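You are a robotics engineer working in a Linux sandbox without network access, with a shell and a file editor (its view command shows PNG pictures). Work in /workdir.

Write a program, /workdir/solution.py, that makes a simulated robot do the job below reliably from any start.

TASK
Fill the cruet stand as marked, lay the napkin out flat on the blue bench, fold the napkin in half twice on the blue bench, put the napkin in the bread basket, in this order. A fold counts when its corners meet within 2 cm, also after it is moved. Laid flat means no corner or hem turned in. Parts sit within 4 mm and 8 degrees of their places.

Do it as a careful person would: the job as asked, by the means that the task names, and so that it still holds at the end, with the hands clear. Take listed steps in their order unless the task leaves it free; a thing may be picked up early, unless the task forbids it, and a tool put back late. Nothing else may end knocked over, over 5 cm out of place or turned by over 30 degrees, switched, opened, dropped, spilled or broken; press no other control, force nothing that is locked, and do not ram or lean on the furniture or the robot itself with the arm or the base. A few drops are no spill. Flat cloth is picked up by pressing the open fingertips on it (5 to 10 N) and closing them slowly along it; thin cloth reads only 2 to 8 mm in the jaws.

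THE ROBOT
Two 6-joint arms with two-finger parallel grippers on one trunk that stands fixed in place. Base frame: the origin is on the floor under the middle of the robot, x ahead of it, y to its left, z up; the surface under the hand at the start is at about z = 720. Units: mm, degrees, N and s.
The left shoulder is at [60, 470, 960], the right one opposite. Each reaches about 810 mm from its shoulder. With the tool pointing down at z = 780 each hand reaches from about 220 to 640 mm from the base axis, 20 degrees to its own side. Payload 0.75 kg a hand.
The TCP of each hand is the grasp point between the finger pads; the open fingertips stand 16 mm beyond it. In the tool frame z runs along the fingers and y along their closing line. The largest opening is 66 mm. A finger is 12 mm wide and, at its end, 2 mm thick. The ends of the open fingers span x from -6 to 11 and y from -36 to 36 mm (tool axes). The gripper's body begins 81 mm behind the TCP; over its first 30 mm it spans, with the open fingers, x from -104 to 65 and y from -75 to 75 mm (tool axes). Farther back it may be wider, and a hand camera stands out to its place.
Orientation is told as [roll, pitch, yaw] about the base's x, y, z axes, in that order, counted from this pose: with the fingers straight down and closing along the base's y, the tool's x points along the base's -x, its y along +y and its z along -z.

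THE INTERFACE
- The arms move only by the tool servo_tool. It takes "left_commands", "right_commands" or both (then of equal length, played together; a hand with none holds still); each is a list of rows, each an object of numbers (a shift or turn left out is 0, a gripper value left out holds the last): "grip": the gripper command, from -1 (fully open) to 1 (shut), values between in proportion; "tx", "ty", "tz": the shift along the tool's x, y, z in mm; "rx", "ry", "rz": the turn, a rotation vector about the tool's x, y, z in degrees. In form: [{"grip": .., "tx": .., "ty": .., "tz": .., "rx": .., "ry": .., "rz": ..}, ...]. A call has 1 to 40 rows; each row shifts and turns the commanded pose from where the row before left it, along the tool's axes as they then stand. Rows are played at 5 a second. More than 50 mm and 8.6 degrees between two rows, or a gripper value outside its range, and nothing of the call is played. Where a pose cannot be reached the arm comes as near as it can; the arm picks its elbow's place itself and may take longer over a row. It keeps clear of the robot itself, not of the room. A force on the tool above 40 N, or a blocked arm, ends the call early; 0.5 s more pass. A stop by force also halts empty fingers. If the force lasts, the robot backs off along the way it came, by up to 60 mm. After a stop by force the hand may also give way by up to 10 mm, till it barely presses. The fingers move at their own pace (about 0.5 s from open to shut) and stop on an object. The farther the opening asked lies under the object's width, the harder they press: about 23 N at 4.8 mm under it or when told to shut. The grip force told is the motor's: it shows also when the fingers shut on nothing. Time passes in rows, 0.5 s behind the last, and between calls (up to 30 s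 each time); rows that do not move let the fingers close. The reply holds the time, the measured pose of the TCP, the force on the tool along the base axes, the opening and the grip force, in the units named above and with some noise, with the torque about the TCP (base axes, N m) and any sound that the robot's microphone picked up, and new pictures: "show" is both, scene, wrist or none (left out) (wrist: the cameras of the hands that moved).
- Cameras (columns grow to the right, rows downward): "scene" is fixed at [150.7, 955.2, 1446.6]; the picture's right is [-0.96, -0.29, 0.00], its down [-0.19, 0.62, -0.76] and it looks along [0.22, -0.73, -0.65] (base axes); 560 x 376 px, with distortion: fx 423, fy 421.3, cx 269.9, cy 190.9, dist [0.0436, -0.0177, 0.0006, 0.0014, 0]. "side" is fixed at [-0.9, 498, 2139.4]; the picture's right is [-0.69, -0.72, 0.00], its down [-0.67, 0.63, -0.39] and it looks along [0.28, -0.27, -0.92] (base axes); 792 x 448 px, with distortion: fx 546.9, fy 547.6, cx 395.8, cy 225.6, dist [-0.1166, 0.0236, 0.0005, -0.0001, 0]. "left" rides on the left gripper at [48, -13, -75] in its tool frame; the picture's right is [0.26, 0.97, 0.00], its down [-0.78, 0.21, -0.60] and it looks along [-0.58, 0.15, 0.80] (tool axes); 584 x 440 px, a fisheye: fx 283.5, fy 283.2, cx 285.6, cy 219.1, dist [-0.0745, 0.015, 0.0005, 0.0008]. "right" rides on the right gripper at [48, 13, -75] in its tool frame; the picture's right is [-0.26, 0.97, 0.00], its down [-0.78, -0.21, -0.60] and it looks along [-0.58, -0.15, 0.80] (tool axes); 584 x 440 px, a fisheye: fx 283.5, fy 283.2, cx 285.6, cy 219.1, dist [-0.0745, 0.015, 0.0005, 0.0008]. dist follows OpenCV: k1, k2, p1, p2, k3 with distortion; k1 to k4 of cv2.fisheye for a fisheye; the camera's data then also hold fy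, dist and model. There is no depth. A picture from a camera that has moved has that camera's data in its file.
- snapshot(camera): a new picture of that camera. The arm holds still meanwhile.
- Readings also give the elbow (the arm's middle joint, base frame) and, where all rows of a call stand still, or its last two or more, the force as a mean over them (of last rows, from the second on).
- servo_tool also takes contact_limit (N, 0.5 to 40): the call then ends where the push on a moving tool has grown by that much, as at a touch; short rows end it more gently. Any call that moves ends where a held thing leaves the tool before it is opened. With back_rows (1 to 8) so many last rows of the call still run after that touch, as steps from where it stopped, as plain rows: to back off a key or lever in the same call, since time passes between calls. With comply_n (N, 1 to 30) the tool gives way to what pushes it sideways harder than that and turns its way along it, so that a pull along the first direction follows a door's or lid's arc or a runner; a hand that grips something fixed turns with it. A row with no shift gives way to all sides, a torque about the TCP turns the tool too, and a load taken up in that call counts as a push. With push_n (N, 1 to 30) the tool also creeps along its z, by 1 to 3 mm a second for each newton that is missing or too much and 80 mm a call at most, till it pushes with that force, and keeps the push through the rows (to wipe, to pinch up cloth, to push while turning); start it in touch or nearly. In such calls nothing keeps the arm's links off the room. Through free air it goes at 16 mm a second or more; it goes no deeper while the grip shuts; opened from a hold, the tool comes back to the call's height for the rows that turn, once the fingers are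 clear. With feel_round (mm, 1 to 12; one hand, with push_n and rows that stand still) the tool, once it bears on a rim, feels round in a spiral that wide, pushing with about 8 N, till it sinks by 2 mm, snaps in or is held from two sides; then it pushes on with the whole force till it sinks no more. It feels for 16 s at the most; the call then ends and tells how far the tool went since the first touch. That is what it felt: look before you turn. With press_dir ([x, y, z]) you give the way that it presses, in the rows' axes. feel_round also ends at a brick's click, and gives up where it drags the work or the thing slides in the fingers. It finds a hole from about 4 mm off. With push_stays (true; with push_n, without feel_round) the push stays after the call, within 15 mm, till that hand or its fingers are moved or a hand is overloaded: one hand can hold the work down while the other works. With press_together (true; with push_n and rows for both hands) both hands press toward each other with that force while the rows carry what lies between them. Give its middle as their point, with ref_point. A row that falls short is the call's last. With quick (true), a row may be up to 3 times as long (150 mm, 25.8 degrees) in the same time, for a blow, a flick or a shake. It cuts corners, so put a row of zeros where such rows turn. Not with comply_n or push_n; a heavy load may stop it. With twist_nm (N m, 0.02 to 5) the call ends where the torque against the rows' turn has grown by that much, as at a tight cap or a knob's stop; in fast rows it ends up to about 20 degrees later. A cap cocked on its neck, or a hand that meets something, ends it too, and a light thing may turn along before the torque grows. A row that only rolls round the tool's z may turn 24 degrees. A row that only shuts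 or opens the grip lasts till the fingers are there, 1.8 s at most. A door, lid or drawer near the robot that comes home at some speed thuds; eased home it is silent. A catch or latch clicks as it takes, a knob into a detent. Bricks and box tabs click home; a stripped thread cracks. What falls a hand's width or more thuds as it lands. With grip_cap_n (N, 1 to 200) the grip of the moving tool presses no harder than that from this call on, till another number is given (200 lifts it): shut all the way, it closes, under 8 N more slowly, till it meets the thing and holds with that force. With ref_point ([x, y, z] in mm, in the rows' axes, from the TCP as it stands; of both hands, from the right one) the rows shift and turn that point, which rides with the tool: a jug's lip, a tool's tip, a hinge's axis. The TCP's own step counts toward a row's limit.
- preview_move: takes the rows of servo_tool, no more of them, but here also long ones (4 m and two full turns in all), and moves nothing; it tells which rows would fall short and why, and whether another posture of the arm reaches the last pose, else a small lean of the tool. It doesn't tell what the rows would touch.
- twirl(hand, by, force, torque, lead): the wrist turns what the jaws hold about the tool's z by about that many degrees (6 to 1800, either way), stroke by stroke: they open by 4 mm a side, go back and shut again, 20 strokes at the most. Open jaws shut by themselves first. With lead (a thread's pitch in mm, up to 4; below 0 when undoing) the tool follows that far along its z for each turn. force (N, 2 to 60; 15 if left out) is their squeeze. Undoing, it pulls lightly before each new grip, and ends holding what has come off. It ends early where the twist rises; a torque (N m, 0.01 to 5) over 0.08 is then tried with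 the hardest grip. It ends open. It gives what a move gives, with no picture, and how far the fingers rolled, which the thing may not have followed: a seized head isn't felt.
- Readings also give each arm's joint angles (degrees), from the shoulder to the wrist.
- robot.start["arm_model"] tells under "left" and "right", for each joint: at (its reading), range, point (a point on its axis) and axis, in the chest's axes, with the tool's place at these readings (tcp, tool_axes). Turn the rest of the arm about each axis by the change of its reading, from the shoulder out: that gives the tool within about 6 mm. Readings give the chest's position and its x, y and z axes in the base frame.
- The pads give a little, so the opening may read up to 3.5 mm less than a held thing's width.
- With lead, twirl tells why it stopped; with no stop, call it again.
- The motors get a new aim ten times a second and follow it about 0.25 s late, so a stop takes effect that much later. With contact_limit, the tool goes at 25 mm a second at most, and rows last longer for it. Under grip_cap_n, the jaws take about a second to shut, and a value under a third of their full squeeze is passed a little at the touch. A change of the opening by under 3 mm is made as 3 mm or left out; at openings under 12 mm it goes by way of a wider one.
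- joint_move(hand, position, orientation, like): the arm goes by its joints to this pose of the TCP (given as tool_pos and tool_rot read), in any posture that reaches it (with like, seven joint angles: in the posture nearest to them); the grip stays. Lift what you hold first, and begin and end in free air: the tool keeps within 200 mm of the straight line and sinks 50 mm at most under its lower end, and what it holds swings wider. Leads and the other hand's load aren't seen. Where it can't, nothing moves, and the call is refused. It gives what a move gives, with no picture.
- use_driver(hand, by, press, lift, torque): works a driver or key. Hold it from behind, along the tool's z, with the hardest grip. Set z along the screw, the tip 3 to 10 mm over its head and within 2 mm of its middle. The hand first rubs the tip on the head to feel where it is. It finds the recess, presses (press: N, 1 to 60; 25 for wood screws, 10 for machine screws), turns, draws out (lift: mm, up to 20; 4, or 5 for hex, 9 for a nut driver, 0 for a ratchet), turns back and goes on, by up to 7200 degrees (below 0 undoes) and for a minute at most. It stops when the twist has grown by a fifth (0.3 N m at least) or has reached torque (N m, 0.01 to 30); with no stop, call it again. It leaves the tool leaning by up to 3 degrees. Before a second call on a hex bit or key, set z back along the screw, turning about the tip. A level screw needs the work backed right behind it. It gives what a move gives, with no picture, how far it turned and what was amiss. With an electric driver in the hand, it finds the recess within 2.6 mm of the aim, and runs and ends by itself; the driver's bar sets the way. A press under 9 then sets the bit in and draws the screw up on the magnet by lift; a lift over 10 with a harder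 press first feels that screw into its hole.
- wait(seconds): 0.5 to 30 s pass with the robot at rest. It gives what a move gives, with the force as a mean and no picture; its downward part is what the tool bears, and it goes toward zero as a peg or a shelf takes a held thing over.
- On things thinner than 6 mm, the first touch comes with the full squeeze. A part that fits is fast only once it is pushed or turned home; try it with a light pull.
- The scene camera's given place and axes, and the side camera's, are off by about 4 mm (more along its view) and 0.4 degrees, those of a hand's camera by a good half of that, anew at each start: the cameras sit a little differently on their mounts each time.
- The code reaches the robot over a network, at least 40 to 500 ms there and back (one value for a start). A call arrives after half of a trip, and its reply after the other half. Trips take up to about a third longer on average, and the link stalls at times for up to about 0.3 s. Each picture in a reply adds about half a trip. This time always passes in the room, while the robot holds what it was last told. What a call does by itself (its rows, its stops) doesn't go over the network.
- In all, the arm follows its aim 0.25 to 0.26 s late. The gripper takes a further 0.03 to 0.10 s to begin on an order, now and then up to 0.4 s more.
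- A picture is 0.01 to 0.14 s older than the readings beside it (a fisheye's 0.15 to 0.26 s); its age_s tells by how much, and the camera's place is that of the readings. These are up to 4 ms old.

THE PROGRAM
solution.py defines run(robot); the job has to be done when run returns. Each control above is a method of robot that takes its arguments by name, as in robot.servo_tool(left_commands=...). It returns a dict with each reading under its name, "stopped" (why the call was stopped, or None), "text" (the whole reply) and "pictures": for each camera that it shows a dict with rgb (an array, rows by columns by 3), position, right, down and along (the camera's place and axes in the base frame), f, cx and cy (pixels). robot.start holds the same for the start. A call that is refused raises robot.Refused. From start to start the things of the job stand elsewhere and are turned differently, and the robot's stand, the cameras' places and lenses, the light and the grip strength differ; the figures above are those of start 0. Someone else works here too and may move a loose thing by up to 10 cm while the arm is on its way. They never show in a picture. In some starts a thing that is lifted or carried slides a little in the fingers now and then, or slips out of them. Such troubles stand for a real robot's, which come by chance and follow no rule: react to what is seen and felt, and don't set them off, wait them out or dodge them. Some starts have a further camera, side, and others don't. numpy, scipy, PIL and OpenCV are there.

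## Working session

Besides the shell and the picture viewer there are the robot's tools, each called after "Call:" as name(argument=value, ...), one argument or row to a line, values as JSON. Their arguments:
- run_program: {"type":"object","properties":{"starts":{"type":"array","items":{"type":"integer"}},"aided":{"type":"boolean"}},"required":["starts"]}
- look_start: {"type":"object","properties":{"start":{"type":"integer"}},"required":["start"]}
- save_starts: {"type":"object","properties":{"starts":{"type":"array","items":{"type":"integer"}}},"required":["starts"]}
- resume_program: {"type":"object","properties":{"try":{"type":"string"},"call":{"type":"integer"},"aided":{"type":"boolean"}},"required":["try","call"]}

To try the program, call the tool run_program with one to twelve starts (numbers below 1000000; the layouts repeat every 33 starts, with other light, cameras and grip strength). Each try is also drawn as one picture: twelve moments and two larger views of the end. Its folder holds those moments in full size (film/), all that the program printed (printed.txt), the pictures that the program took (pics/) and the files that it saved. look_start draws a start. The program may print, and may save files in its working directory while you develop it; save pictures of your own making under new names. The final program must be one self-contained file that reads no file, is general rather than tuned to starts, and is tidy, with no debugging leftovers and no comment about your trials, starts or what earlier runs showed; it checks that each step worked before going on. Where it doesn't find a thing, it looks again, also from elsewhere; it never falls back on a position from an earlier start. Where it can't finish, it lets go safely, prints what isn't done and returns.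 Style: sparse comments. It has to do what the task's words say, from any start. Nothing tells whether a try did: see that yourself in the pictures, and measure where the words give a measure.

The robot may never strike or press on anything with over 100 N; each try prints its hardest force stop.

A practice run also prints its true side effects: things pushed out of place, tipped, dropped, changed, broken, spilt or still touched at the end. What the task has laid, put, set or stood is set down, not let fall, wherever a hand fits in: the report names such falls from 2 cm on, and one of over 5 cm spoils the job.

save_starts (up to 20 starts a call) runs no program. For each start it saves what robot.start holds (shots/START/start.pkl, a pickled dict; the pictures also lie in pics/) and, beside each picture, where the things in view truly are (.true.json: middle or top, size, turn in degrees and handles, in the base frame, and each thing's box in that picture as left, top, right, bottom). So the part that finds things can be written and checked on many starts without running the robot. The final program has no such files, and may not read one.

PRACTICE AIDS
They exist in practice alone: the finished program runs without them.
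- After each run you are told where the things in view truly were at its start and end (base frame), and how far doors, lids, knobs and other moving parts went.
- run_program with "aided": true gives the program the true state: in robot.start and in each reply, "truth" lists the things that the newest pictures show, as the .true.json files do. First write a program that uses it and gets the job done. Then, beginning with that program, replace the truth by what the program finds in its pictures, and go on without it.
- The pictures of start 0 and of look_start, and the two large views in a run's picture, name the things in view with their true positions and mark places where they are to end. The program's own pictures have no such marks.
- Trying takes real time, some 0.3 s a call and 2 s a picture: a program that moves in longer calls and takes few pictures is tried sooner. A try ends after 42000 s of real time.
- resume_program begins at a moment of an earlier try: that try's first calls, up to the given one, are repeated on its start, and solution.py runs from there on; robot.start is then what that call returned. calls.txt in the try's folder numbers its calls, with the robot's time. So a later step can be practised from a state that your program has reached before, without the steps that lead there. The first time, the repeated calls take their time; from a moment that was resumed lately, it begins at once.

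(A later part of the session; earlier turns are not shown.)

```bash
cd /workdir; cat dev/devkit.py; cat dev/log.sh; cat dev/tops.py; cat dev/ck.py
```

```text
import pickle, numpy as np, cv2, copy
import sol
from sol import *
np.set_printoptions(suppress=True,linewidth=200,precision=1)
def T(r): return {t['name']+('_top' if 'top' in t else ''):t for t in r.get('truth',[])}
def save(name,obj): pickle.dump(obj,open(name,'wb'))
def png(name,im): cv2.imwrite(name,np.ascontiguousarray(im[...,::-1]) if im.ndim==3 else im)
def inside(P,stand,Tr):
    t=Tr['cruet stand']; P=np.array(P,float)
    return (P-[*t['centre'][:2],0])@about_z(stand[2]-t['yaw']).T+[*stand[:2],0]
LOG=[]
def WHY(g): return ' / '.join(l for l in g.reply['text'].split('\n') if not l.startswith(('left_','right_','time_s','chest')))[:260]
def watch(g,limit=8):
    play=g.play
    def p(paths,grips=None,pressing=False,**k):
        st=play(paths,grips,pressing,**k)
        for a,path in paths.items():
            e=a.pose()-path[-1]; LOG.append((a.name,len(path),st,pressing or bool(k),e))
            if st: print('STOP',a.name,g.reply['time_s'],st[:90],a.force,e[:3])
            if not st and not k and not pressing and (norm(e[:3])>limit or norm(e[3:])>5): print('OFF',a.name,g.reply['time_s'],path[-1],e,round(a.posture(path[-1])[1]),WHY(g))
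        return st
    g.play=p
def strip(g):
    g.robot=None; g.__dict__.pop('play',None); g.__dict__.pop('look',None); g.reply=None
def keep(g,S,name='state.pkl',**more):
    """state for resume_program"""
    d=dict(g.__dict__); 
    for k in ('robot','play','look','reply'): d.pop(k,None)
    sg=S.calibration.sightings
    for s,_ in sg: s.view.rgb=s.view.rgb[:1,:1]
    save(name,dict(rig=d,cal=S.calibration,**more))
def back(robot,path,cls=None):
    d=pickle.load(open(path if '/' in path[:1] else '/workdir/runs/%s/state.pkl'%path,'rb'))
    g=Rig.__new__(Rig); g.__dict__.update(d['rig']); g.robot=robot
    S=(cls or Survey)(g); S.calibration=d['cal']; g.wait(0.5); watch(g)
    for a in g.arms:
        if not hasattr(a,'command'): a.assume(a.__dict__.pop('drag'))
    return g,S,d
def tru(g):
    """all truth via a fixed camera"""
    out={}
    for c in g.fixed: out.update(T(g.robot.snapshot(camera=c)))
    return out
class Nap:
    def __init__(s,g,S,T0): s.g,s.S,s.T0=g,S,T0
    def __call__(s,tag=None):
        t=T(s.g.robot.snapshot(camera='side' if 'side' in s.g.fixed else 'scene')).get('napkin') or tru(s.g).get('napkin')
        if not t: print(tag,'not in view'); return None
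        oc=inside(t['own_corners'],s.S.calibration.stand,s.T0); s.t=t
        if tag: print(tag,oc.round().astype(int).tolist(),t['lies_open'],t['top_z'],{k:v for k,v in t.items() if k not in('box','centre','corners','lies_open','name','own_corners','top_z')} or '')
        return oc
def setup(robot,path):
    g,S,d=back(robot,path); T0=d['T0']; C=S.calibration
    room=Room(C); b=inside(T0['bread basket']['centre'],C.stand,T0); room.basket=np.r_[b[:2],C.stand[2]-T0['cruet stand']['yaw']]; room.ledge=b[0]+85+262
    return g,S,T0,room,Nap(g,S,T0)
def orth(v,grid,z=722):
    px=v.project(at_height(grid.points,z)); return sample(v.rgb,px), sample(blind(v),px,1)==0
def topview(views,oc=None,low=(190,-130),high=(700,330),step=1.0,z=722):
    """x up, y left; the mean of the views"""
    grid=Grid(low,high,step); acc=0; w=1e-6
    for v in views:
        im,ok=orth(v,grid,z); acc=acc+im*ok[...,None].astype(float); w=w+ok
    im=(acc/w[...,None]).astype(np.uint8)
    f=lambda p:tuple(int(round(k)) for k in (np.array(grid.shape)-1-grid.cell(np.array(p,float)))[::-1])
    im=np.ascontiguousarray(im[::-1,::-1])
    for x in range(200,701,100): cv2.putText(im,str(x),(0,f([x,0])[1]+4),0,.4,(255,255,0),1)
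    for y in range(-300,401,100): cv2.putText(im,str(y),(f([0,y])[0]-10,10),0,.4,(255,255,0),1)
    for x in range(200,701,50):
        for y in range(-300,401,50): cv2.circle(im,f([x,y]),1,(255,255,0),-1)
    if oc is not None:
        for k,p in enumerate(oc): cv2.circle(im,f(p),3,(0,255,0),1); cv2.putText(im,str(k),f(p),0,.5,(0,255,0),1)
    return im
def draw(N,oc=None,low=(190,-150),high=(700,350),marks=(),view=None,plain=False):
    im=topview(N.views if view is None else [N.views[view]],oc,low,high)
    f=lambda p:np.round(np.array([high[1]-1-p[1],high[0]-1-p[0]])).astype(np.int32)
    if plain: return im
    if N.area: cv2.polylines(im,[np.array([f(p) for p in N.outline])],True,(0,0,0),1)
    if N.area:
        for c in N.corners:
            cv2.line(im,tuple(map(int,f(c.tip))),tuple(map(int,f(c.tip+38*toward(c.inward)))),(255,0,255),2)
            cv2.putText(im,'%d/%d'%(100*c.trueness,c.opening),tuple(map(int,f(c.tip-22*toward(c.inward))+[-22,4])),0,.45,(255,255,255),1)
    for p in marks: cv2.drawMarker(im,tuple(map(int,f(p))),(255,0,255),cv2.MARKER_CROSS,12,2)
    return im
def offline(run):
    import glob
    d=pickle.load(open(glob.glob('/workdir/runs/%s*/state.pkl'%run)[0],'rb')); C=d['cal']; T0=d['T0']
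    room=Room(C); b=inside(T0['bread basket']['centre'],C.stand,T0); room.basket=np.r_[b[:2],C.stand[2]-T0['cruet stand']['yaw']]; room.ledge=b[0]+85+262
    return room,pickle.load(open(glob.glob('/workdir/runs/%s*/log.pkl'%run)[0],'rb'))
def dry(run):
    import glob
    d=pickle.load(open(glob.glob('/workdir/runs/%s*/state.pkl'%run)[0],'rb')); g=Rig.__new__(Rig); g.__dict__.update(d['rig'])
    S=Survey(g); S.calibration=C=d['cal']; T0=d['T0']
    room=Room(C); b=inside(T0['bread basket']['centre'],C.stand,T0); room.basket=np.r_[b[:2],C.stand[2]-T0['cruet stand']['yaw']]; room.ledge=b[0]+85+262
    return g,S,room
class Shots:
    """numbered pictures + a log of views with the true corners"""
    def __init__(s,g,H,room,nap): s.g,s.H,s.room,s.nap,s.k,s.log=g,H,room,nap,0,[]; H.debug=s.debug; s.pics=()
    def put(s,im): png('top%02d.png'%s.k,im); s.k+=1
    def debug(s,tag):
        s.nap(tag)
        if tag in s.pics: s.put(s.g.look('scene').rgb)
    def __call__(s,target=None,tag='free'):
        V=s.H.look(np.array([400,s.H.middle] if target is None else target,float)); oc=s.nap(tag); N=Napkin(V,s.room)
        m=s.H.middle; s.put(draw(N,oc,(180,m-230),(660,m+230),view=int(m<0 or 1))); s.log.append(dict(views=V,oc=oc)); save('log.pkl',s.log); return N,oc
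def gaps(oc): return {(i,j):(oc[i]-oc[j]).round().astype(int).tolist() for i in range(4) for j in range(i) if norm(oc[i]-oc[j])<80}
def shear(oc):
    a=(oc[0]-oc[1]+oc[3]-oc[2])[:2]; b=(oc[2]-oc[1]+oc[3]-oc[0])[:2]; return round(90-np.degrees(np.arccos(unit(a)@unit(b))),1),round(norm(a)/2),round(norm(b)/2)

class Pics:
    def __init__(s,limit=60): s.k=0; s.limit=limit
    def put(s,im):
        if s.k<s.limit: png('top%02d.png'%s.k,im)
        s.k+=1
    def held(s,view,c,foot,axis):
        im=view.rgb.copy(); fr=Rotation.align_vectors([axis],[UP])[0].as_matrix()
        for z in (0,c.wall/2):
            for p in view.project((c.radius*circle(36)+z*UP)@fr.T+foot): cv2.circle(im,tuple(np.clip(p,-999,999).round().astype(int).tolist()),1,(255,0,255),-1)
        s.put(im[:380,60:524])
def seated(g):
    Tr={**T(g.robot.snapshot(camera='left')),**tru(g)}; t=Tr.get('cruet stand'); out=[]
    if not t: return 'stand not in view'
    for c in CRUETS:
        if c.name not in Tr: out.append('?'); continue
        e=Tr[c.name]; d=np.array(e['centre'])-on_stand(np.r_[t['centre'][:2],t['yaw']],c.well)
        out.append('%s %.0f z%.0f t%d'%(c.name[:3],norm(d[:2]),e['foot_top_z'][0],e['tilt']))
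    return ' | '.join(out)
import contextlib,io
@contextlib.contextmanager
def quiet(name='out.txt'):
    with open(name,'a',buffering=1) as f, contextlib.redirect_stdout(f): yield

class HeldLog:
    def __init__(s,g,S,F): s.g,s.S,s.F,s.log=g,S,F,[]
    def __call__(s,tag,view):
        Tr=T(s.g.robot.snapshot(camera='left')); c=s.F.held
        if 'cruet stand' in Tr: s.T0=Tr
        e=Tr.get(c.name); v=copy.copy(view); v.__dict__.pop('tones',None); v.arm=copy.copy(view.arm)
        p=inside(e['centre'],s.ref[0],s.ref[1]) if e else None
        if e: print('  TRUE',tag,c.name,view.tool[1].T@(p-view.tool[0]),e['tilt'],e['foot_top_z'])
        s.log.append((tag,c.name,v,s.F.foot,e,p))

import glob,os
class Dev:
    """builds the job's objects, fresh or from the checkpoint that matches robot.start"""
    def __init__(s,robot,old=None):
        s.J=J=Job(robot); s.g=g=J.rig; watch(g); s.S=J.survey; s.room=s.S.room; s.M,s.F,s.H,s.K=J.mover,J.filler,J.hands,J.folder; s.K.debug=s.scooping; s.limit=99
        s.k=0; s.log=[]; s.label='start'; s.ref=None; s.F.debug=lambda *a:None; s.H.debug=s.debug; s.pics=(); s.aided='truth' in robot.start
        t=robot.start['time_s']
        if old:
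            d=pickle.load(open('/workdir/runs/%s/state.pkl'%old,'rb')); s.restore(dict(arms=d['rig']['arms'],cal=d['cal'],room=d['room'],ref=(d['room'].stand,d['T0']),shifts=(np.zeros(2),np.zeros(2)),label='filled'))
        elif t>1:
            for f in sorted(glob.glob('/workdir/runs/*/ck_%.1f_*.pkl'%t)):
                d=pickle.load(open(f,'rb'))
                if np.abs(d['arms'][0].joints-g.left.joints).max()+np.abs(d['arms'][1].joints-g.right.joints).max()<0.5: s.restore(d); break
            else: raise SystemExit('no checkpoint')
    def restore(s,d):
        C=s.S.calibration; C.places=d['cal'].places; C.sightings=d['cal'].sightings
        for a,b in zip(s.g.arms,d['arms']): a.__dict__.update(b.__dict__)
        for sg,_ in C.sightings: sg.view.arm=getattr(s.g,sg.view.arm.name)
        by={c.name:c for c in CRUETS}; r=d['room']
        s.room.ledge,s.room.basket,s.room.loose,s.room.seated=r.ledge,r.basket,{by[c.name]:f for c,f in r.loose.items()},[by[c.name] for c in r.seated]
        s.M.stand_shift,s.M.basket_shift=d['shifts']; s.ref=d['ref']; s.label=d['label']; s.g.wait(0.5)
    def ck(s,label):
        s.g.wait(0.5); s.label=label
        for sg,_ in s.S.calibration.sightings: sg.view.rgb=sg.view.rgb[:1,:1]; sg.view.__dict__.pop('tones',None)
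        save('ck_%.1f_%s.pkl'%(s.g.reply['time_s'],label),dict(arms=s.g.arms,cal=s.S.calibration,room=s.room,ref=s.ref,shifts=(s.M.stand_shift,s.M.basket_shift),label=label))
    def mark(s):
        if s.aided: s.ref=(s.room.stand.copy(),tru(s.g))
    def true(s,reply=None):
        if not s.aided: return None
        t=T(reply or {}).get('napkin')
        for c in s.g.fixed+['left','right']:
            t=t or T(s.g.robot.snapshot(camera=c)).get('napkin')
        s.t=t
        return inside(t['own_corners'],*s.ref) if t else None
    def say(s,tag,reply=None):
        oc=s.true(reply)
        if oc is not None: print('%4d'%s.g.reply['time_s'],tag,(oc-[0,0,720]).round().astype(int).tolist(),s.t['lies_open'],'top',int(s.t['top_z']-720),'shear %.1f %d %d'%shear(oc) if s.t['lies_open']>.8 else 'gaps %s'%[int(norm(oc[i]-oc[j])) for i in range(4) for j in range(i) if norm(oc[i]-oc[j])<100])
        return oc
    def put(s,im,tag=''):
        im=np.ascontiguousarray(im); cv2.putText(im,'%d %s'%(s.k,tag),(40,34),0,.8,(255,255,0),2); png('top%02d.png'%s.k,im); s.k+=1
    def debug(s,tag,N=None,marks=()):
        if N is not None:
            oc=s.say('pic%d %s'%(s.k,tag)); c=np.array([430,0]) if tag[0]=='l' else N.middle.round(); h=260 if tag[0]=='l' else 195 if tag=='fold1' else 130; s.put(cv2.resize(draw(N,oc,c-h,c+h,marks,view=-1,plain=tag[0]!='l'),(520,520)),tag)
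            vs=[copy.copy(v) for v in N.views]
            for v in vs: v.__dict__.pop('tones',None); v.arm=copy.copy(v.arm)
            save('look%02d.pkl'%(s.k-1),dict(views=vs,oc=oc,room=s.room,t=getattr(s,'t',None))); s.ck('%s.%d'%(tag,s.k-1))
            print("   seen %.3f" % (N.area / SIDE ** 2), N.sides.round(), "%.1f" % N.shear if N.area > 0.85 * SIDE ** 2 else "", N.tip_gaps.round(), np.round(N.dents), [int(t[2]) for t in N.tips], N.end_widths().round() if tag=='fold1' else '')
            s.limit-=1
            if s.limit<=0 and tag=='look': raise Unfinished('dev limit')
        elif tag in s.pics:
            s.say(tag); p=tip_of(s.g.right.pose()); p[2]=(p[2]+720)/2
            for c in s.cams:
                v=s.g.look(c); r=int(200*v.focal[0]/norm(p-v.position)); m=np.clip(v.project(p),r,np.array(v.rgb.shape[1::-1])-r).astype(int)
                s.put(cv2.resize(v.rgb[m[1]-r:m[1]+r,m[0]-r:m[0]+r],(520,520),interpolation=cv2.INTER_CUBIC),tag)
        elif tag in s.says: s.say(tag)
    says=(); zooms=False; cams=('scene',)
    def scooping(s,tag,scoops=()):
        for c in scoops if s.zooms else ():
            v=s.g.look(c.arm); w=copy.copy(v); w.arm=copy.copy(v.arm); k=copy.copy(c); k.arm=w.arm; save('scoop%02d.pkl'%s.k,(tag,w,k)); r=85 if tag=='before' else 150; m=np.clip(v.project(c.point(45,0,5)),r,[584-r,440-r]).astype(int); v.rgb=(255*(v.rgb/255.)**0.6).astype(np.uint8)
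            s.put(cv2.resize(np.rot90(v.rgb[m[1]-r:m[1]+r,m[0]-r:m[0]+r],-c.arm.side),(520,520),interpolation=cv2.INTER_CUBIC),tag)
        s.debug(tag)
def previews(g):
    """tells when the robot's own preview objects to a two-hand call"""
    robot=g.robot
    class R:
        def __getattr__(s,k): return getattr(robot,k)
        def servo_tool(s,**k):
            rows={n:v for n,v in k.items() if n.endswith('_commands')}
            if len(rows)==2:
                t=robot.preview_move(**rows)['text']
                if 'short' in t: print('PREVIEW',len(rows['left_commands']),t[:420].replace('\n',' '))
            t0=g.reply['time_s']; r=robot.servo_tool(**k); x=WHY_(r)
            if x: print('TEXT',r['time_s'],x)
            return r
    g.robot=R()
def WHY_(r): return ' / '.join(l for l in r['text'].split('\n') if not l.startswith(('left_','right_','time_s','chest','left joints allow','right joints allow','truth')))[:300]

def keepview(name,*views,**more):
    vs=[copy.copy(v) for v in views]
    for v in vs: v.__dict__.pop('tones',None); v.arm=copy.copy(v.arm)
    save(name,dict(views=vs,**more))
def whole(robot,limit=24,zooms=True,setup=None):
    import traceback
    D=Dev(robot); g,S,M,F,H,K,J=D.g,D.S,D.M,D.F,D.H,D.K,D.J; D.zooms=zooms; D.limit=limit
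    if setup: setup(D)
    with quiet():
        try:
            if D.label=='start':
                V=S.begin(); D.mark(); keepview('empty.pkl',*V[-5:-4],room=D.room); D.ck('begun')
                try: F.fill(V)
                finally:
                    if D.aided: print('SEATED',seated(g))
                D.ck('filled')
            if D.label=='begun': F.fill([]); print('SEATED',seated(g)); D.ck('filled')
            if D.label=='filled':
                keepview('full.pkl',S.find_stand(),room=D.room); J.clear_bench(); D.mark(); D.ck('room')
            if D.label.startswith('fold'):
                N=H.see(D.label[:5])
                if D.label.startswith('fold1') and K.fold_over(N): N=H.see('fold2')
                if N.is_square() and J.stow(N)[1]: print('DONE',g.reply['time_s']); return
            J.do_napkin(); print('DONE',g.reply['time_s'])
        except Exception: traceback.print_exc(file=sys.stdout)
        finally:
            if D.putback:
                try: J.finish(); print('FINISHED',g.reply['time_s'])
                except Exception: traceback.print_exc(file=sys.stdout)
Dev.putback=True
import sys
def loadv(f,ref,width=66):
    """a picture of the run's pics folder as a View; ref = any View of that arm"""
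    import json
    p=json.load(open(f[:-4]+'.json')); p['rgb']=np.ascontiguousarray(cv2.imread(f)[...,::-1]); v=View(p); a=copy.copy(ref.arm)
    p0,r0=ref.told_tool; R=v.told[1]@(r0.T@ref.told[1]).T; P=v.told[0]-R@r0.T@(ref.told[0]-p0)
    ang=tool_angles(R); e=a.errors; a.errors=e*0; q=a.posture(np.r_[P,ang])[0]; a.errors=e; a.joints=q; a.width=width
    return View(p,a)
#!/bin/bash
# log.sh RUN [pattern] : compact cloth log
for d in /workdir/runs/$1*; do echo "== ${d##*/}"; grep -E "${2:-^ *[0-9]+ (pic|end)|seen|^lost|^square|^layers|^midline}" $d/out.txt | sed -e 's/np.float64//g; s/, /,/g; s/\. / /g; s/\.\]/]/g; s/  */ /g' | awk '/pic|end/{printf "\n%s", $0; next} {printf " |%s", $0}' | sed -e 's/ look \[\[[^ ]*\]\]//; s/ shear//' | cut -c1-230 | tail -${3:-99}; echo; done
"""tops.py cols size RUN:k,k ... : the numbered topNN.png pictures"""
import sys,cv2,numpy as np,os
if os.path.exists('/workdir/dev/o.png'): os.remove('/workdir/dev/o.png')
ims=[]; cols=int(sys.argv[1]); size=int(sys.argv[2])
for a in sys.argv[3:]:
    r,ks=a.split(':')
    for k in ks.split(','):
        im=cv2.imread('/workdir/runs/%s/top%02d.png'%(r,int(k)))
        ims.append(cv2.resize(im,(size,size),interpolation=cv2.INTER_AREA))
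ims+=[ims[0]*0]*(-len(ims)%cols)
cv2.imwrite('/workdir/dev/o.png',np.vstack([np.hstack(ims[k:k+cols]) for k in range(0,len(ims),cols)]))
import sys,glob,re
for d in sorted(glob.glob('/workdir/runs/%s*'%sys.argv[1])):
    calls=[l.split() for l in open(d+'/calls.txt') if l[:1].isdigit()]; out=[]
    for t,l in sorted((float(re.findall(r'ck_([\d.]+)_',f)[0]),f.split('_')[-1][:-4]) for f in glob.glob(d+'/ck_*')):
        c=[c for c in calls if c[3]=='wait' and abs(float(c[1])-t)<0.35]
        if len(sys.argv)<3 or any(a==l for a in sys.argv[2:]): out.append('%s:%s'%(l,c[-1][0] if c else '?'))
    print(d.split('/')[-1],*out)
```

```bash
cd /workdir; for s in 25 28; do bash dev/log.sh 102_start$s '^ *[0-9]+ pic|seen|^lost|^spread|^trail|^unfurl|^smooth|^under|^tunnels|^clamp|^layers|mishap|^span' | sed -e 's/\[\[[^ ]*\]\] //' | cut -c1-200; done
```

```text
== 102_start25

 356 pic0 0.22 top 64 gaps [] | seen 0.215 [103 182 156 202] [13 10 13 11] [17 11] [13,20,19,12]  |trail [369 103] 0.33 left 0 45.0
 397 pic1 0.39 top 30 gaps [58] | seen 0.391 [187 388 83 297] [18 11 26 14] [18 19] [16,37,19,38]  |spread [([607.0,278.0],0.22),([343.0,71.0],0.53)] -1 45.0 |span 278.0 [2.4,2.0]
 446 pic2 0.82 top 22 16.7 252 298 | seen 0.847 [240 324 320 343] [ 6 11 4 1] [ 9 11] [16,16,15,20]  |spread [([547.0,82.0],0.77),([440.0,-232.0],0.55)] 1 45.0 |span 282.0 [1.9,1.9]
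 492 pic3 0.94 top 13 1.8 318 328 | seen 0.970 [337 331 304 331] -0.6 [7 8 1 4] [7 8] [12,13,13,19]  |smooth -1.0 35 3
 506 pic4 0.97 top 8 0.5 330 330 | seen 1.007 [336 331 327 331] -1.0 [3 6 1 3] [4 4] [10,14,13,16] 
 546 pic5 fold1 0.86 top 23 -0.1 287 333 | seen 0.894 [296 330 293 332] -1.2 [5 8 2 6] [6 4] [13,16,14,17] [334 334] |smooth 1 35 3
 564 pic6 0.97 top 8 0.0 327 331 | seen 1.007 [335 332 327 332] -0.9 [5 7 1 6] [5 3] [12,14,14,17] 
 617 pic7 fold1 0.48 top 22 gaps [2,8] | seen 0.487 [337 161 333 157] [6 3 8 4] [6 3] [14,17,27,17] [157 162] |tunnels 31.0 9.0 |clamp [1.9,1.9] |under [(0.0),(0.0)]
 687 pic14 fold2 0.25 top 25 gaps [11,15,17,10,10,7] | seen 0.256 [171 161 168 169] [3 8 6 4] [6 7] [14,23,14,12]  |clamp [0.0] |clamp 3.1 |layers 3.1 0.4523809523809524
 765 pic21 fold2 0.26 top 24 gaps [8,12,18,23,16,34] | seen 0.255 [163 169 169 167] [ 4 16 5 2] [11 5] [17,42,20,14]  |clamp [0.0] |mishap the napkin could not be carried
 876 pic26 0.29 top 25 gaps [44,50,9,81,37,34] | seen 0.284 [186 177 171 174] [11 18 6 0] [13 13] [13,42,17,14]  |trail [ 373 -118] 0.75 right 0 45.0
 918 pic27 0.25 top 36 gaps [58,72,13] | seen 0.261 [183 156 172 169] [ 2 20 13 6] [16 14] [7,48,23,19]  |trail [ 441 -249] 0.45 right 0 45.0
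 965 pic28 0.24 top 55 gaps [39,85,92,21] | seen 0.261 [177 205 104 224] [23 19 25 14] [17 21] [9,19,66,16]  |trail [499 -18] 0.63 right -90 45.0
1007 pic29 0.32 top 35 gaps [28] | seen 0.322 [147 266 112 323] [14 22 12 17] [19 18] [16,55,15,15]  |spread [([420.0,35.0],0.8),([561.0,-273.0],0.28)] 1 45.0 |span 265.0 [1.9,2.9]
1053 pic30 0.42 top 33 gaps [24] | seen 0.425 [133 368 212 249] [16 18 15 24] [30 16] [31,14,13,66]  |spread [([623.0,163.0],0.61),([639.0,-177.0],0.2)] 1 45.0 |span 337.0 [1.7,7.1]
1100 pic31 0.45 top 38 gaps [67] | seen 0.471 [266 455 220 131] [10 14 31 9] [20 28] [26,17,27,159]  |spread [([627.0,198.0],0.08),([405.0,-24.0],0.47)] -1 45.0 |span 261.0 [2.2,1.9]
1152 pic32 0.67 top 30 gaps [] | seen 0.693 [279 326 222 278] [16 10 14 22] [17 52] [23,14,16,17]  |spread [([488.0,139.0],0.77),([523.0,-189.0],0.71)] 1 45.0 |span 266.0 [2.0,1.9]
1196 pic33 0.96 top 12 -9.1 303 309 | seen 0.996 [325 338 333 325] -1.5 [26 10 1 10] [19 6] [37,16,13,14]  |unfurl [ 349 -150] 37 right 0 0
1220 pic34 0.95 top 11 -9.1 303 309 | seen 0.995 [324 338 333 325] -1.6 [25 9 0 10] [18 6] [38,14,12,14]  |spread [([635.0,173.0],0.77),([308.0,170.0],0.71)] 1 FLIP 45.0 |span 265.0 [1.9,1.9]
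1265 pic35 0.75 top 23 gaps [] | seen 0.777 [244 334 273 324] [21 7 6 6] [16 9] [34,15,15,16]  |unfurl [ 293 -142] 34 right 0 0
1289 pic36 0.76 top 23 gaps [] | seen 0.781 [247 330 271 328] [12 4 6 4] [8 8] [29,17,15,17]  |spread [([242.0,154.0],0.71),([285.0,-154.0],0.5)] -1 45.0 |span 264.0 [2.0,1.9]
1337 pic37 0.97 top 11 -1.7 323 327 | seen 1.009 [331 330 331 336] -0.7 [4 7 6 6] [6 4] [16,16,14,14] 
1392 pic38 fold1 0.5 top 16 gaps [30,31] | seen 0.506 [344 170 339 156] [ 8 14 6 3] [10 4] [15,14,12,15] [156 166] |tunnels 42.0 8.5 |clamp [1.4,1.9] |under [(0.0),(0.0)]
1464 pic45 fold2 0.26 top 27 gaps [8,22,28,38,33,47] | seen 0.262 [165 175 166 175] [13 6 10 5] [11 9] [33,16,12,16]  |clamp [8.7] |clamp 2.6 |layers 2.6 1.0
1546 pic52 fold2 0.27 top 28 gaps [22,26,26,75,56,58] | seen 0.276 [187 187 158 169] [27 13 6 5] [20 12] [70,24,15,13]  |trail [419 45] 0.53 left 0 45.0
1592 pic53 0.28 top 37 gaps [87,68,68,69,64] | seen 0.295 [214 158 162 196] [23 17 10 20] [14 10] [67,29,26,21]  |trail [478 54] 0.29 left 0 45.0
1642 pic54 0.3 top 31 gaps [60,25] | seen 0.312 [121 291 122 282] [19 30 14 21] [22 18] [85,66,43,39]  |trail [421 -52] 0.56 right 90 45.0
1688 pic55 0.31 top 37 gaps [40,41] | seen 0.321 [ 74 302 167 313] [ 4 3 18 5] [10 12] [28,19,31,12]  |spread [([352.0,-45.0],0.72),([602.0,-240.0],-0.1)] -1 45.0 |span 231.0 [2.2,2.4]
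1734 pic56 0.43 top 24 gaps [85,27] | seen 0.445 [148 337 149 322] [ 7 9 11 4] [12 12] [22,15,13,17]  |spread [([387.0,163.0],0.43),([380.0,-167.0],0.57)] 1 45.0 |span 269.0 [2.0,2.0]
1777 pic57 0.5 top 29 gaps [34] | seen 0.506 [239 367 181 232] [27 14 20 37] [53 14] [51,15,46,18] 
1837 pic58 0.5 top 29 gaps [34] | seen 0.508 [240 367 180 233] [28 13 20 35] [52 14] [60,14,48,19] 

== 102_start28

 496 pic0 0.22 top 64 gaps [87,92] | seen 0.213 [110 219 132 179] [19 13 19 6] [15 12] [65,23,22,15]  |trail [473 159] 0.28 left 0 45.0
 540 pic1 0.45 top 41 gaps [97,59,95] | seen 0.453 [182 347 132 308] [12 14 24 25] [19 12] [19,12,33,14]  |spread [([541.0,271.0],0.02),([373.0,-30.0],0.65)] -1 45.0 |span 293.0 [1.6,1.8]
 595 pic2 0.65 top 20 gaps [] | seen 0.686 [293 335 337 215] [64 26 13 22] [58 16] [45,27,17,33]  |unfurl [ 246 -198] 28 right 6 0 |unfurl [280 205] 33 left -12 0
 638 pic3 0.66 top 19 gaps [] | seen 0.698 [285 334 340 242] [83 28 12 21] [71 15] [45,24,18,30]  |spread [([509.0,4.0],0.77),([242.0,-197.0],0.39)] 1 45.0 |lost None [0.0,2.1]
 672 pic4 0.55 top 33 gaps [] | seen 0.574 [222 323 215 307] [20 8 22 68] [52 26] [26,15,28,50]  |spread [([224.0,171.0],0.13),([508.0,14.0],0.49)] 1 66 |span 203.0 [2.1,2.1]
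 723 pic5 0.91 top 30 -8.1 273 289 | seen 0.932 [308 322 318 331] 0.7 [24 16 24 5] [16 8] [59,24,72,12]  |unfurl [ 358 -127] 60 right 0 0 |unfurl [671 129] 73 left -48 0
 769 pic6 0.9 top 21 -5.6 276 297 | seen 0.927 [309 316 317 334] 0.3 [ 7 16 25 5] [18 9] [10,25,79,12]  |spread [([377.0,186.0],0.82),([342.0,-139.0],0.72)] -1 45.0 |span 274.0 [1.8,2.1]
 821 pic7 0.93 top 16 -2.8 297 300 | seen 0.961 [341 325 291 343] 0.5 [10 4 22 9] [17 6] [13,14,43,24]  |unfurl [569 103] 44 left -18 0
 845 pic8 0.93 top 16 -3.3 295 299 | seen 0.957 [341 322 290 344] 0.1 [10 4 23 10] [18 6] [13,14,38,23]  |spread [([233.0,-183.0],0.72),([563.0,-201.0],0.72)] 1 FLIP 45.0 |span 268.0 [2.1,2.1]
 894 pic9 0.67 top 24 gaps [] | seen 0.694 [267 305 250 286] [13 15 7 7] [10 8] [18,36,21,14]  |unfurl [ 503 -171] 36 right 0 0
 918 pic10 0.67 top 24 gaps [] | seen 0.697 [269 306 250 286] [13 12 7 7] [9 8] [18,24,18,14]  |trail [322 178] 0.61 left -90 45.0
 966 pic11 0.37 top 37 gaps [55] | seen 0.372 [149 381 97 340] [27 20 20 27] [23 28] [121,12,47,22]  |spread [([523.0,201.0],-0.26),([353.0,-102.0],0.25)] -1 45.0 |span 299.0 [2.3,2.5]
1018 pic12 0.41 top 28 gaps [42] | seen 0.414 [273 224 88 417] [ 9 9 12 21] [37 29] [29,34,21,57]  |spread [([273.0,244.0],-0.02),([439.0,34.0],0.49)] 1 45.0 |span 241.0 [2.3,1.6]
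1068 pic13 0.87 top 19 -9.3 287 293 | seen 0.898 [325 317 285 327] 4.1 [ 5 22 6 12] [15 12] [14,32,30,29]  |unfurl [ 638 -148] 33 right -30 0 |unfurl [635 151] 30 left -24 0 |unfurl [351 146] 30 left 
1127 pic14 0.87 top 21 -7.5 291 294 | seen 0.898 [325 313 287 328] 4.4 [ 5 24 9 6] [18 12] [16,29,24,24]  |spread [([340.0,150.0],0.78),([334.0,-168.0],0.75)] -1 45.0 |span 271.0 [2.3,1.6]
1176 pic15 0.95 top 17 -7.5 305 313 | seen 0.982 [322 326 328 334] 1.5 [ 4 22 5 5] [17 6] [16,25,11,14]  |smooth 1.0 35 5
1195 pic16 0.95 top 15 -7.3 307 315 | seen 0.984 [325 331 328 328] 1.7 [ 6 22 3 4] [16 6] [17,24,12,10]  |smooth -1.0 19 4
1210 pic17 0.96 top 16 -7.2 311 317 | seen 0.994 [328 327 330 333] 1.8 [ 4 21 3 4] [15 5] [16,29,11,14]  |unfurl [ 540 -185] 30 right 0 0
1232 pic18 0.96 top 13 -7.3 313 314 | seen 0.991 [330 325 329 333] 1.7 [ 4 20 3 4] [14 4] [17,36,12,14]  |spread [([263.0,157.0],0.74),([232.0,-171.0],0.73)] 1 FLIP 45.0 |lost stopped in row 1 (right 
1270 pic19 0.2 top 51 gaps [56,61] | seen 0.202 [171 176 157 106] [ 6 13 13 9] [18 9] [15,11,19,15]  |trail [381 -5] -0.0 left 90 66
1320 pic20 0.24 top 48 gaps [88] | seen 0.237 [ 64 302 122 261] [ 9 12 30 19] [25 19] [83,12,11,51]  |spread [([593.0,289.0],0.08),([510.0,-17.0],0.17)] 1 45.0 |span 289.0 [3.0,1.8]
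1375 pic21 0.36 top 41 gaps [] | seen 0.380 [259 370 192 96] [11 5 15 12] [15 16] [52,25,18,31]  |spread [([638.0,176.0],0.02),([445.0,15.0],0.28)] -1 45.0 |span 195.0 [2.3,1.8]
1430 pic22 0.43 top 39 gaps [87] | seen 0.437 [ 98 274 348 225] [ 7 19 9 15] [19 22] [55,19,12,19]  |spread [([526.0,-56.0],-0.21),([243.0,-155.0],0.45)] 1 45.0 |span 228.0 [3.2,1.8]
1481 pic23 0.79 top 22 gaps [] | seen 0.814 [350 293 250 310] [17 18 6 21] [16 25] [12,31,9,32]  |unfurl [ 643 -154] 31 right -30 0 |unfurl [385 148] 32 left 0 0
1526 pic24 0.8 top 22 gaps [] | seen 0.820 [346 288 257 314] [16 17 5 5] [12 26] [13,26,10,20]  |spread [([374.0,166.0],0.64),([316.0,-147.0],0.55)] -1 45.0 |span 263.0 [2.1,2.1]
1579 pic25 0.94 top 14 2.4 315 310 | seen 0.980 [333 330 312 334] -0.5 [ 5 14 3 3] [9 4] [14,29,17,14]  |unfurl [ 564 -138] 30 right -6 0
1604 pic26 0.94 top 14 2.6 316 311 | seen 0.978 [332 328 312 335] -0.5 [ 5 12 2 2] [8 5] [16,25,14,13]  |smooth 1.0 35 4
1623 pic27 0.94 top 14 2.6 315 311 | seen 0.975 [335 332 309 330] -0.2 [ 6 12 1 2] [7 4] [17,26,12,14]  |smooth -1.0 28 3
1640 pic28 0.95 top 14 1.7 320 314 | seen 0.992 [336 330 315 334] -0.2 [ 3 12 1 2] [7 4] [16,26,14,13]  |smooth 1.0 35 3
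1659 pic29 0.95 top 14 2.1 317 311 | seen 0.979 [336 329 310 332] 0.0 [ 4 12 0 2] [7 5] [16,28,10,14] 
1692 pic30 stowed 0.92 top 15 3.7 305 310 | seen 0.497 [213 381 213 381] [ 42 44 2 119] [85 -0] [9,14,11,51] 
```

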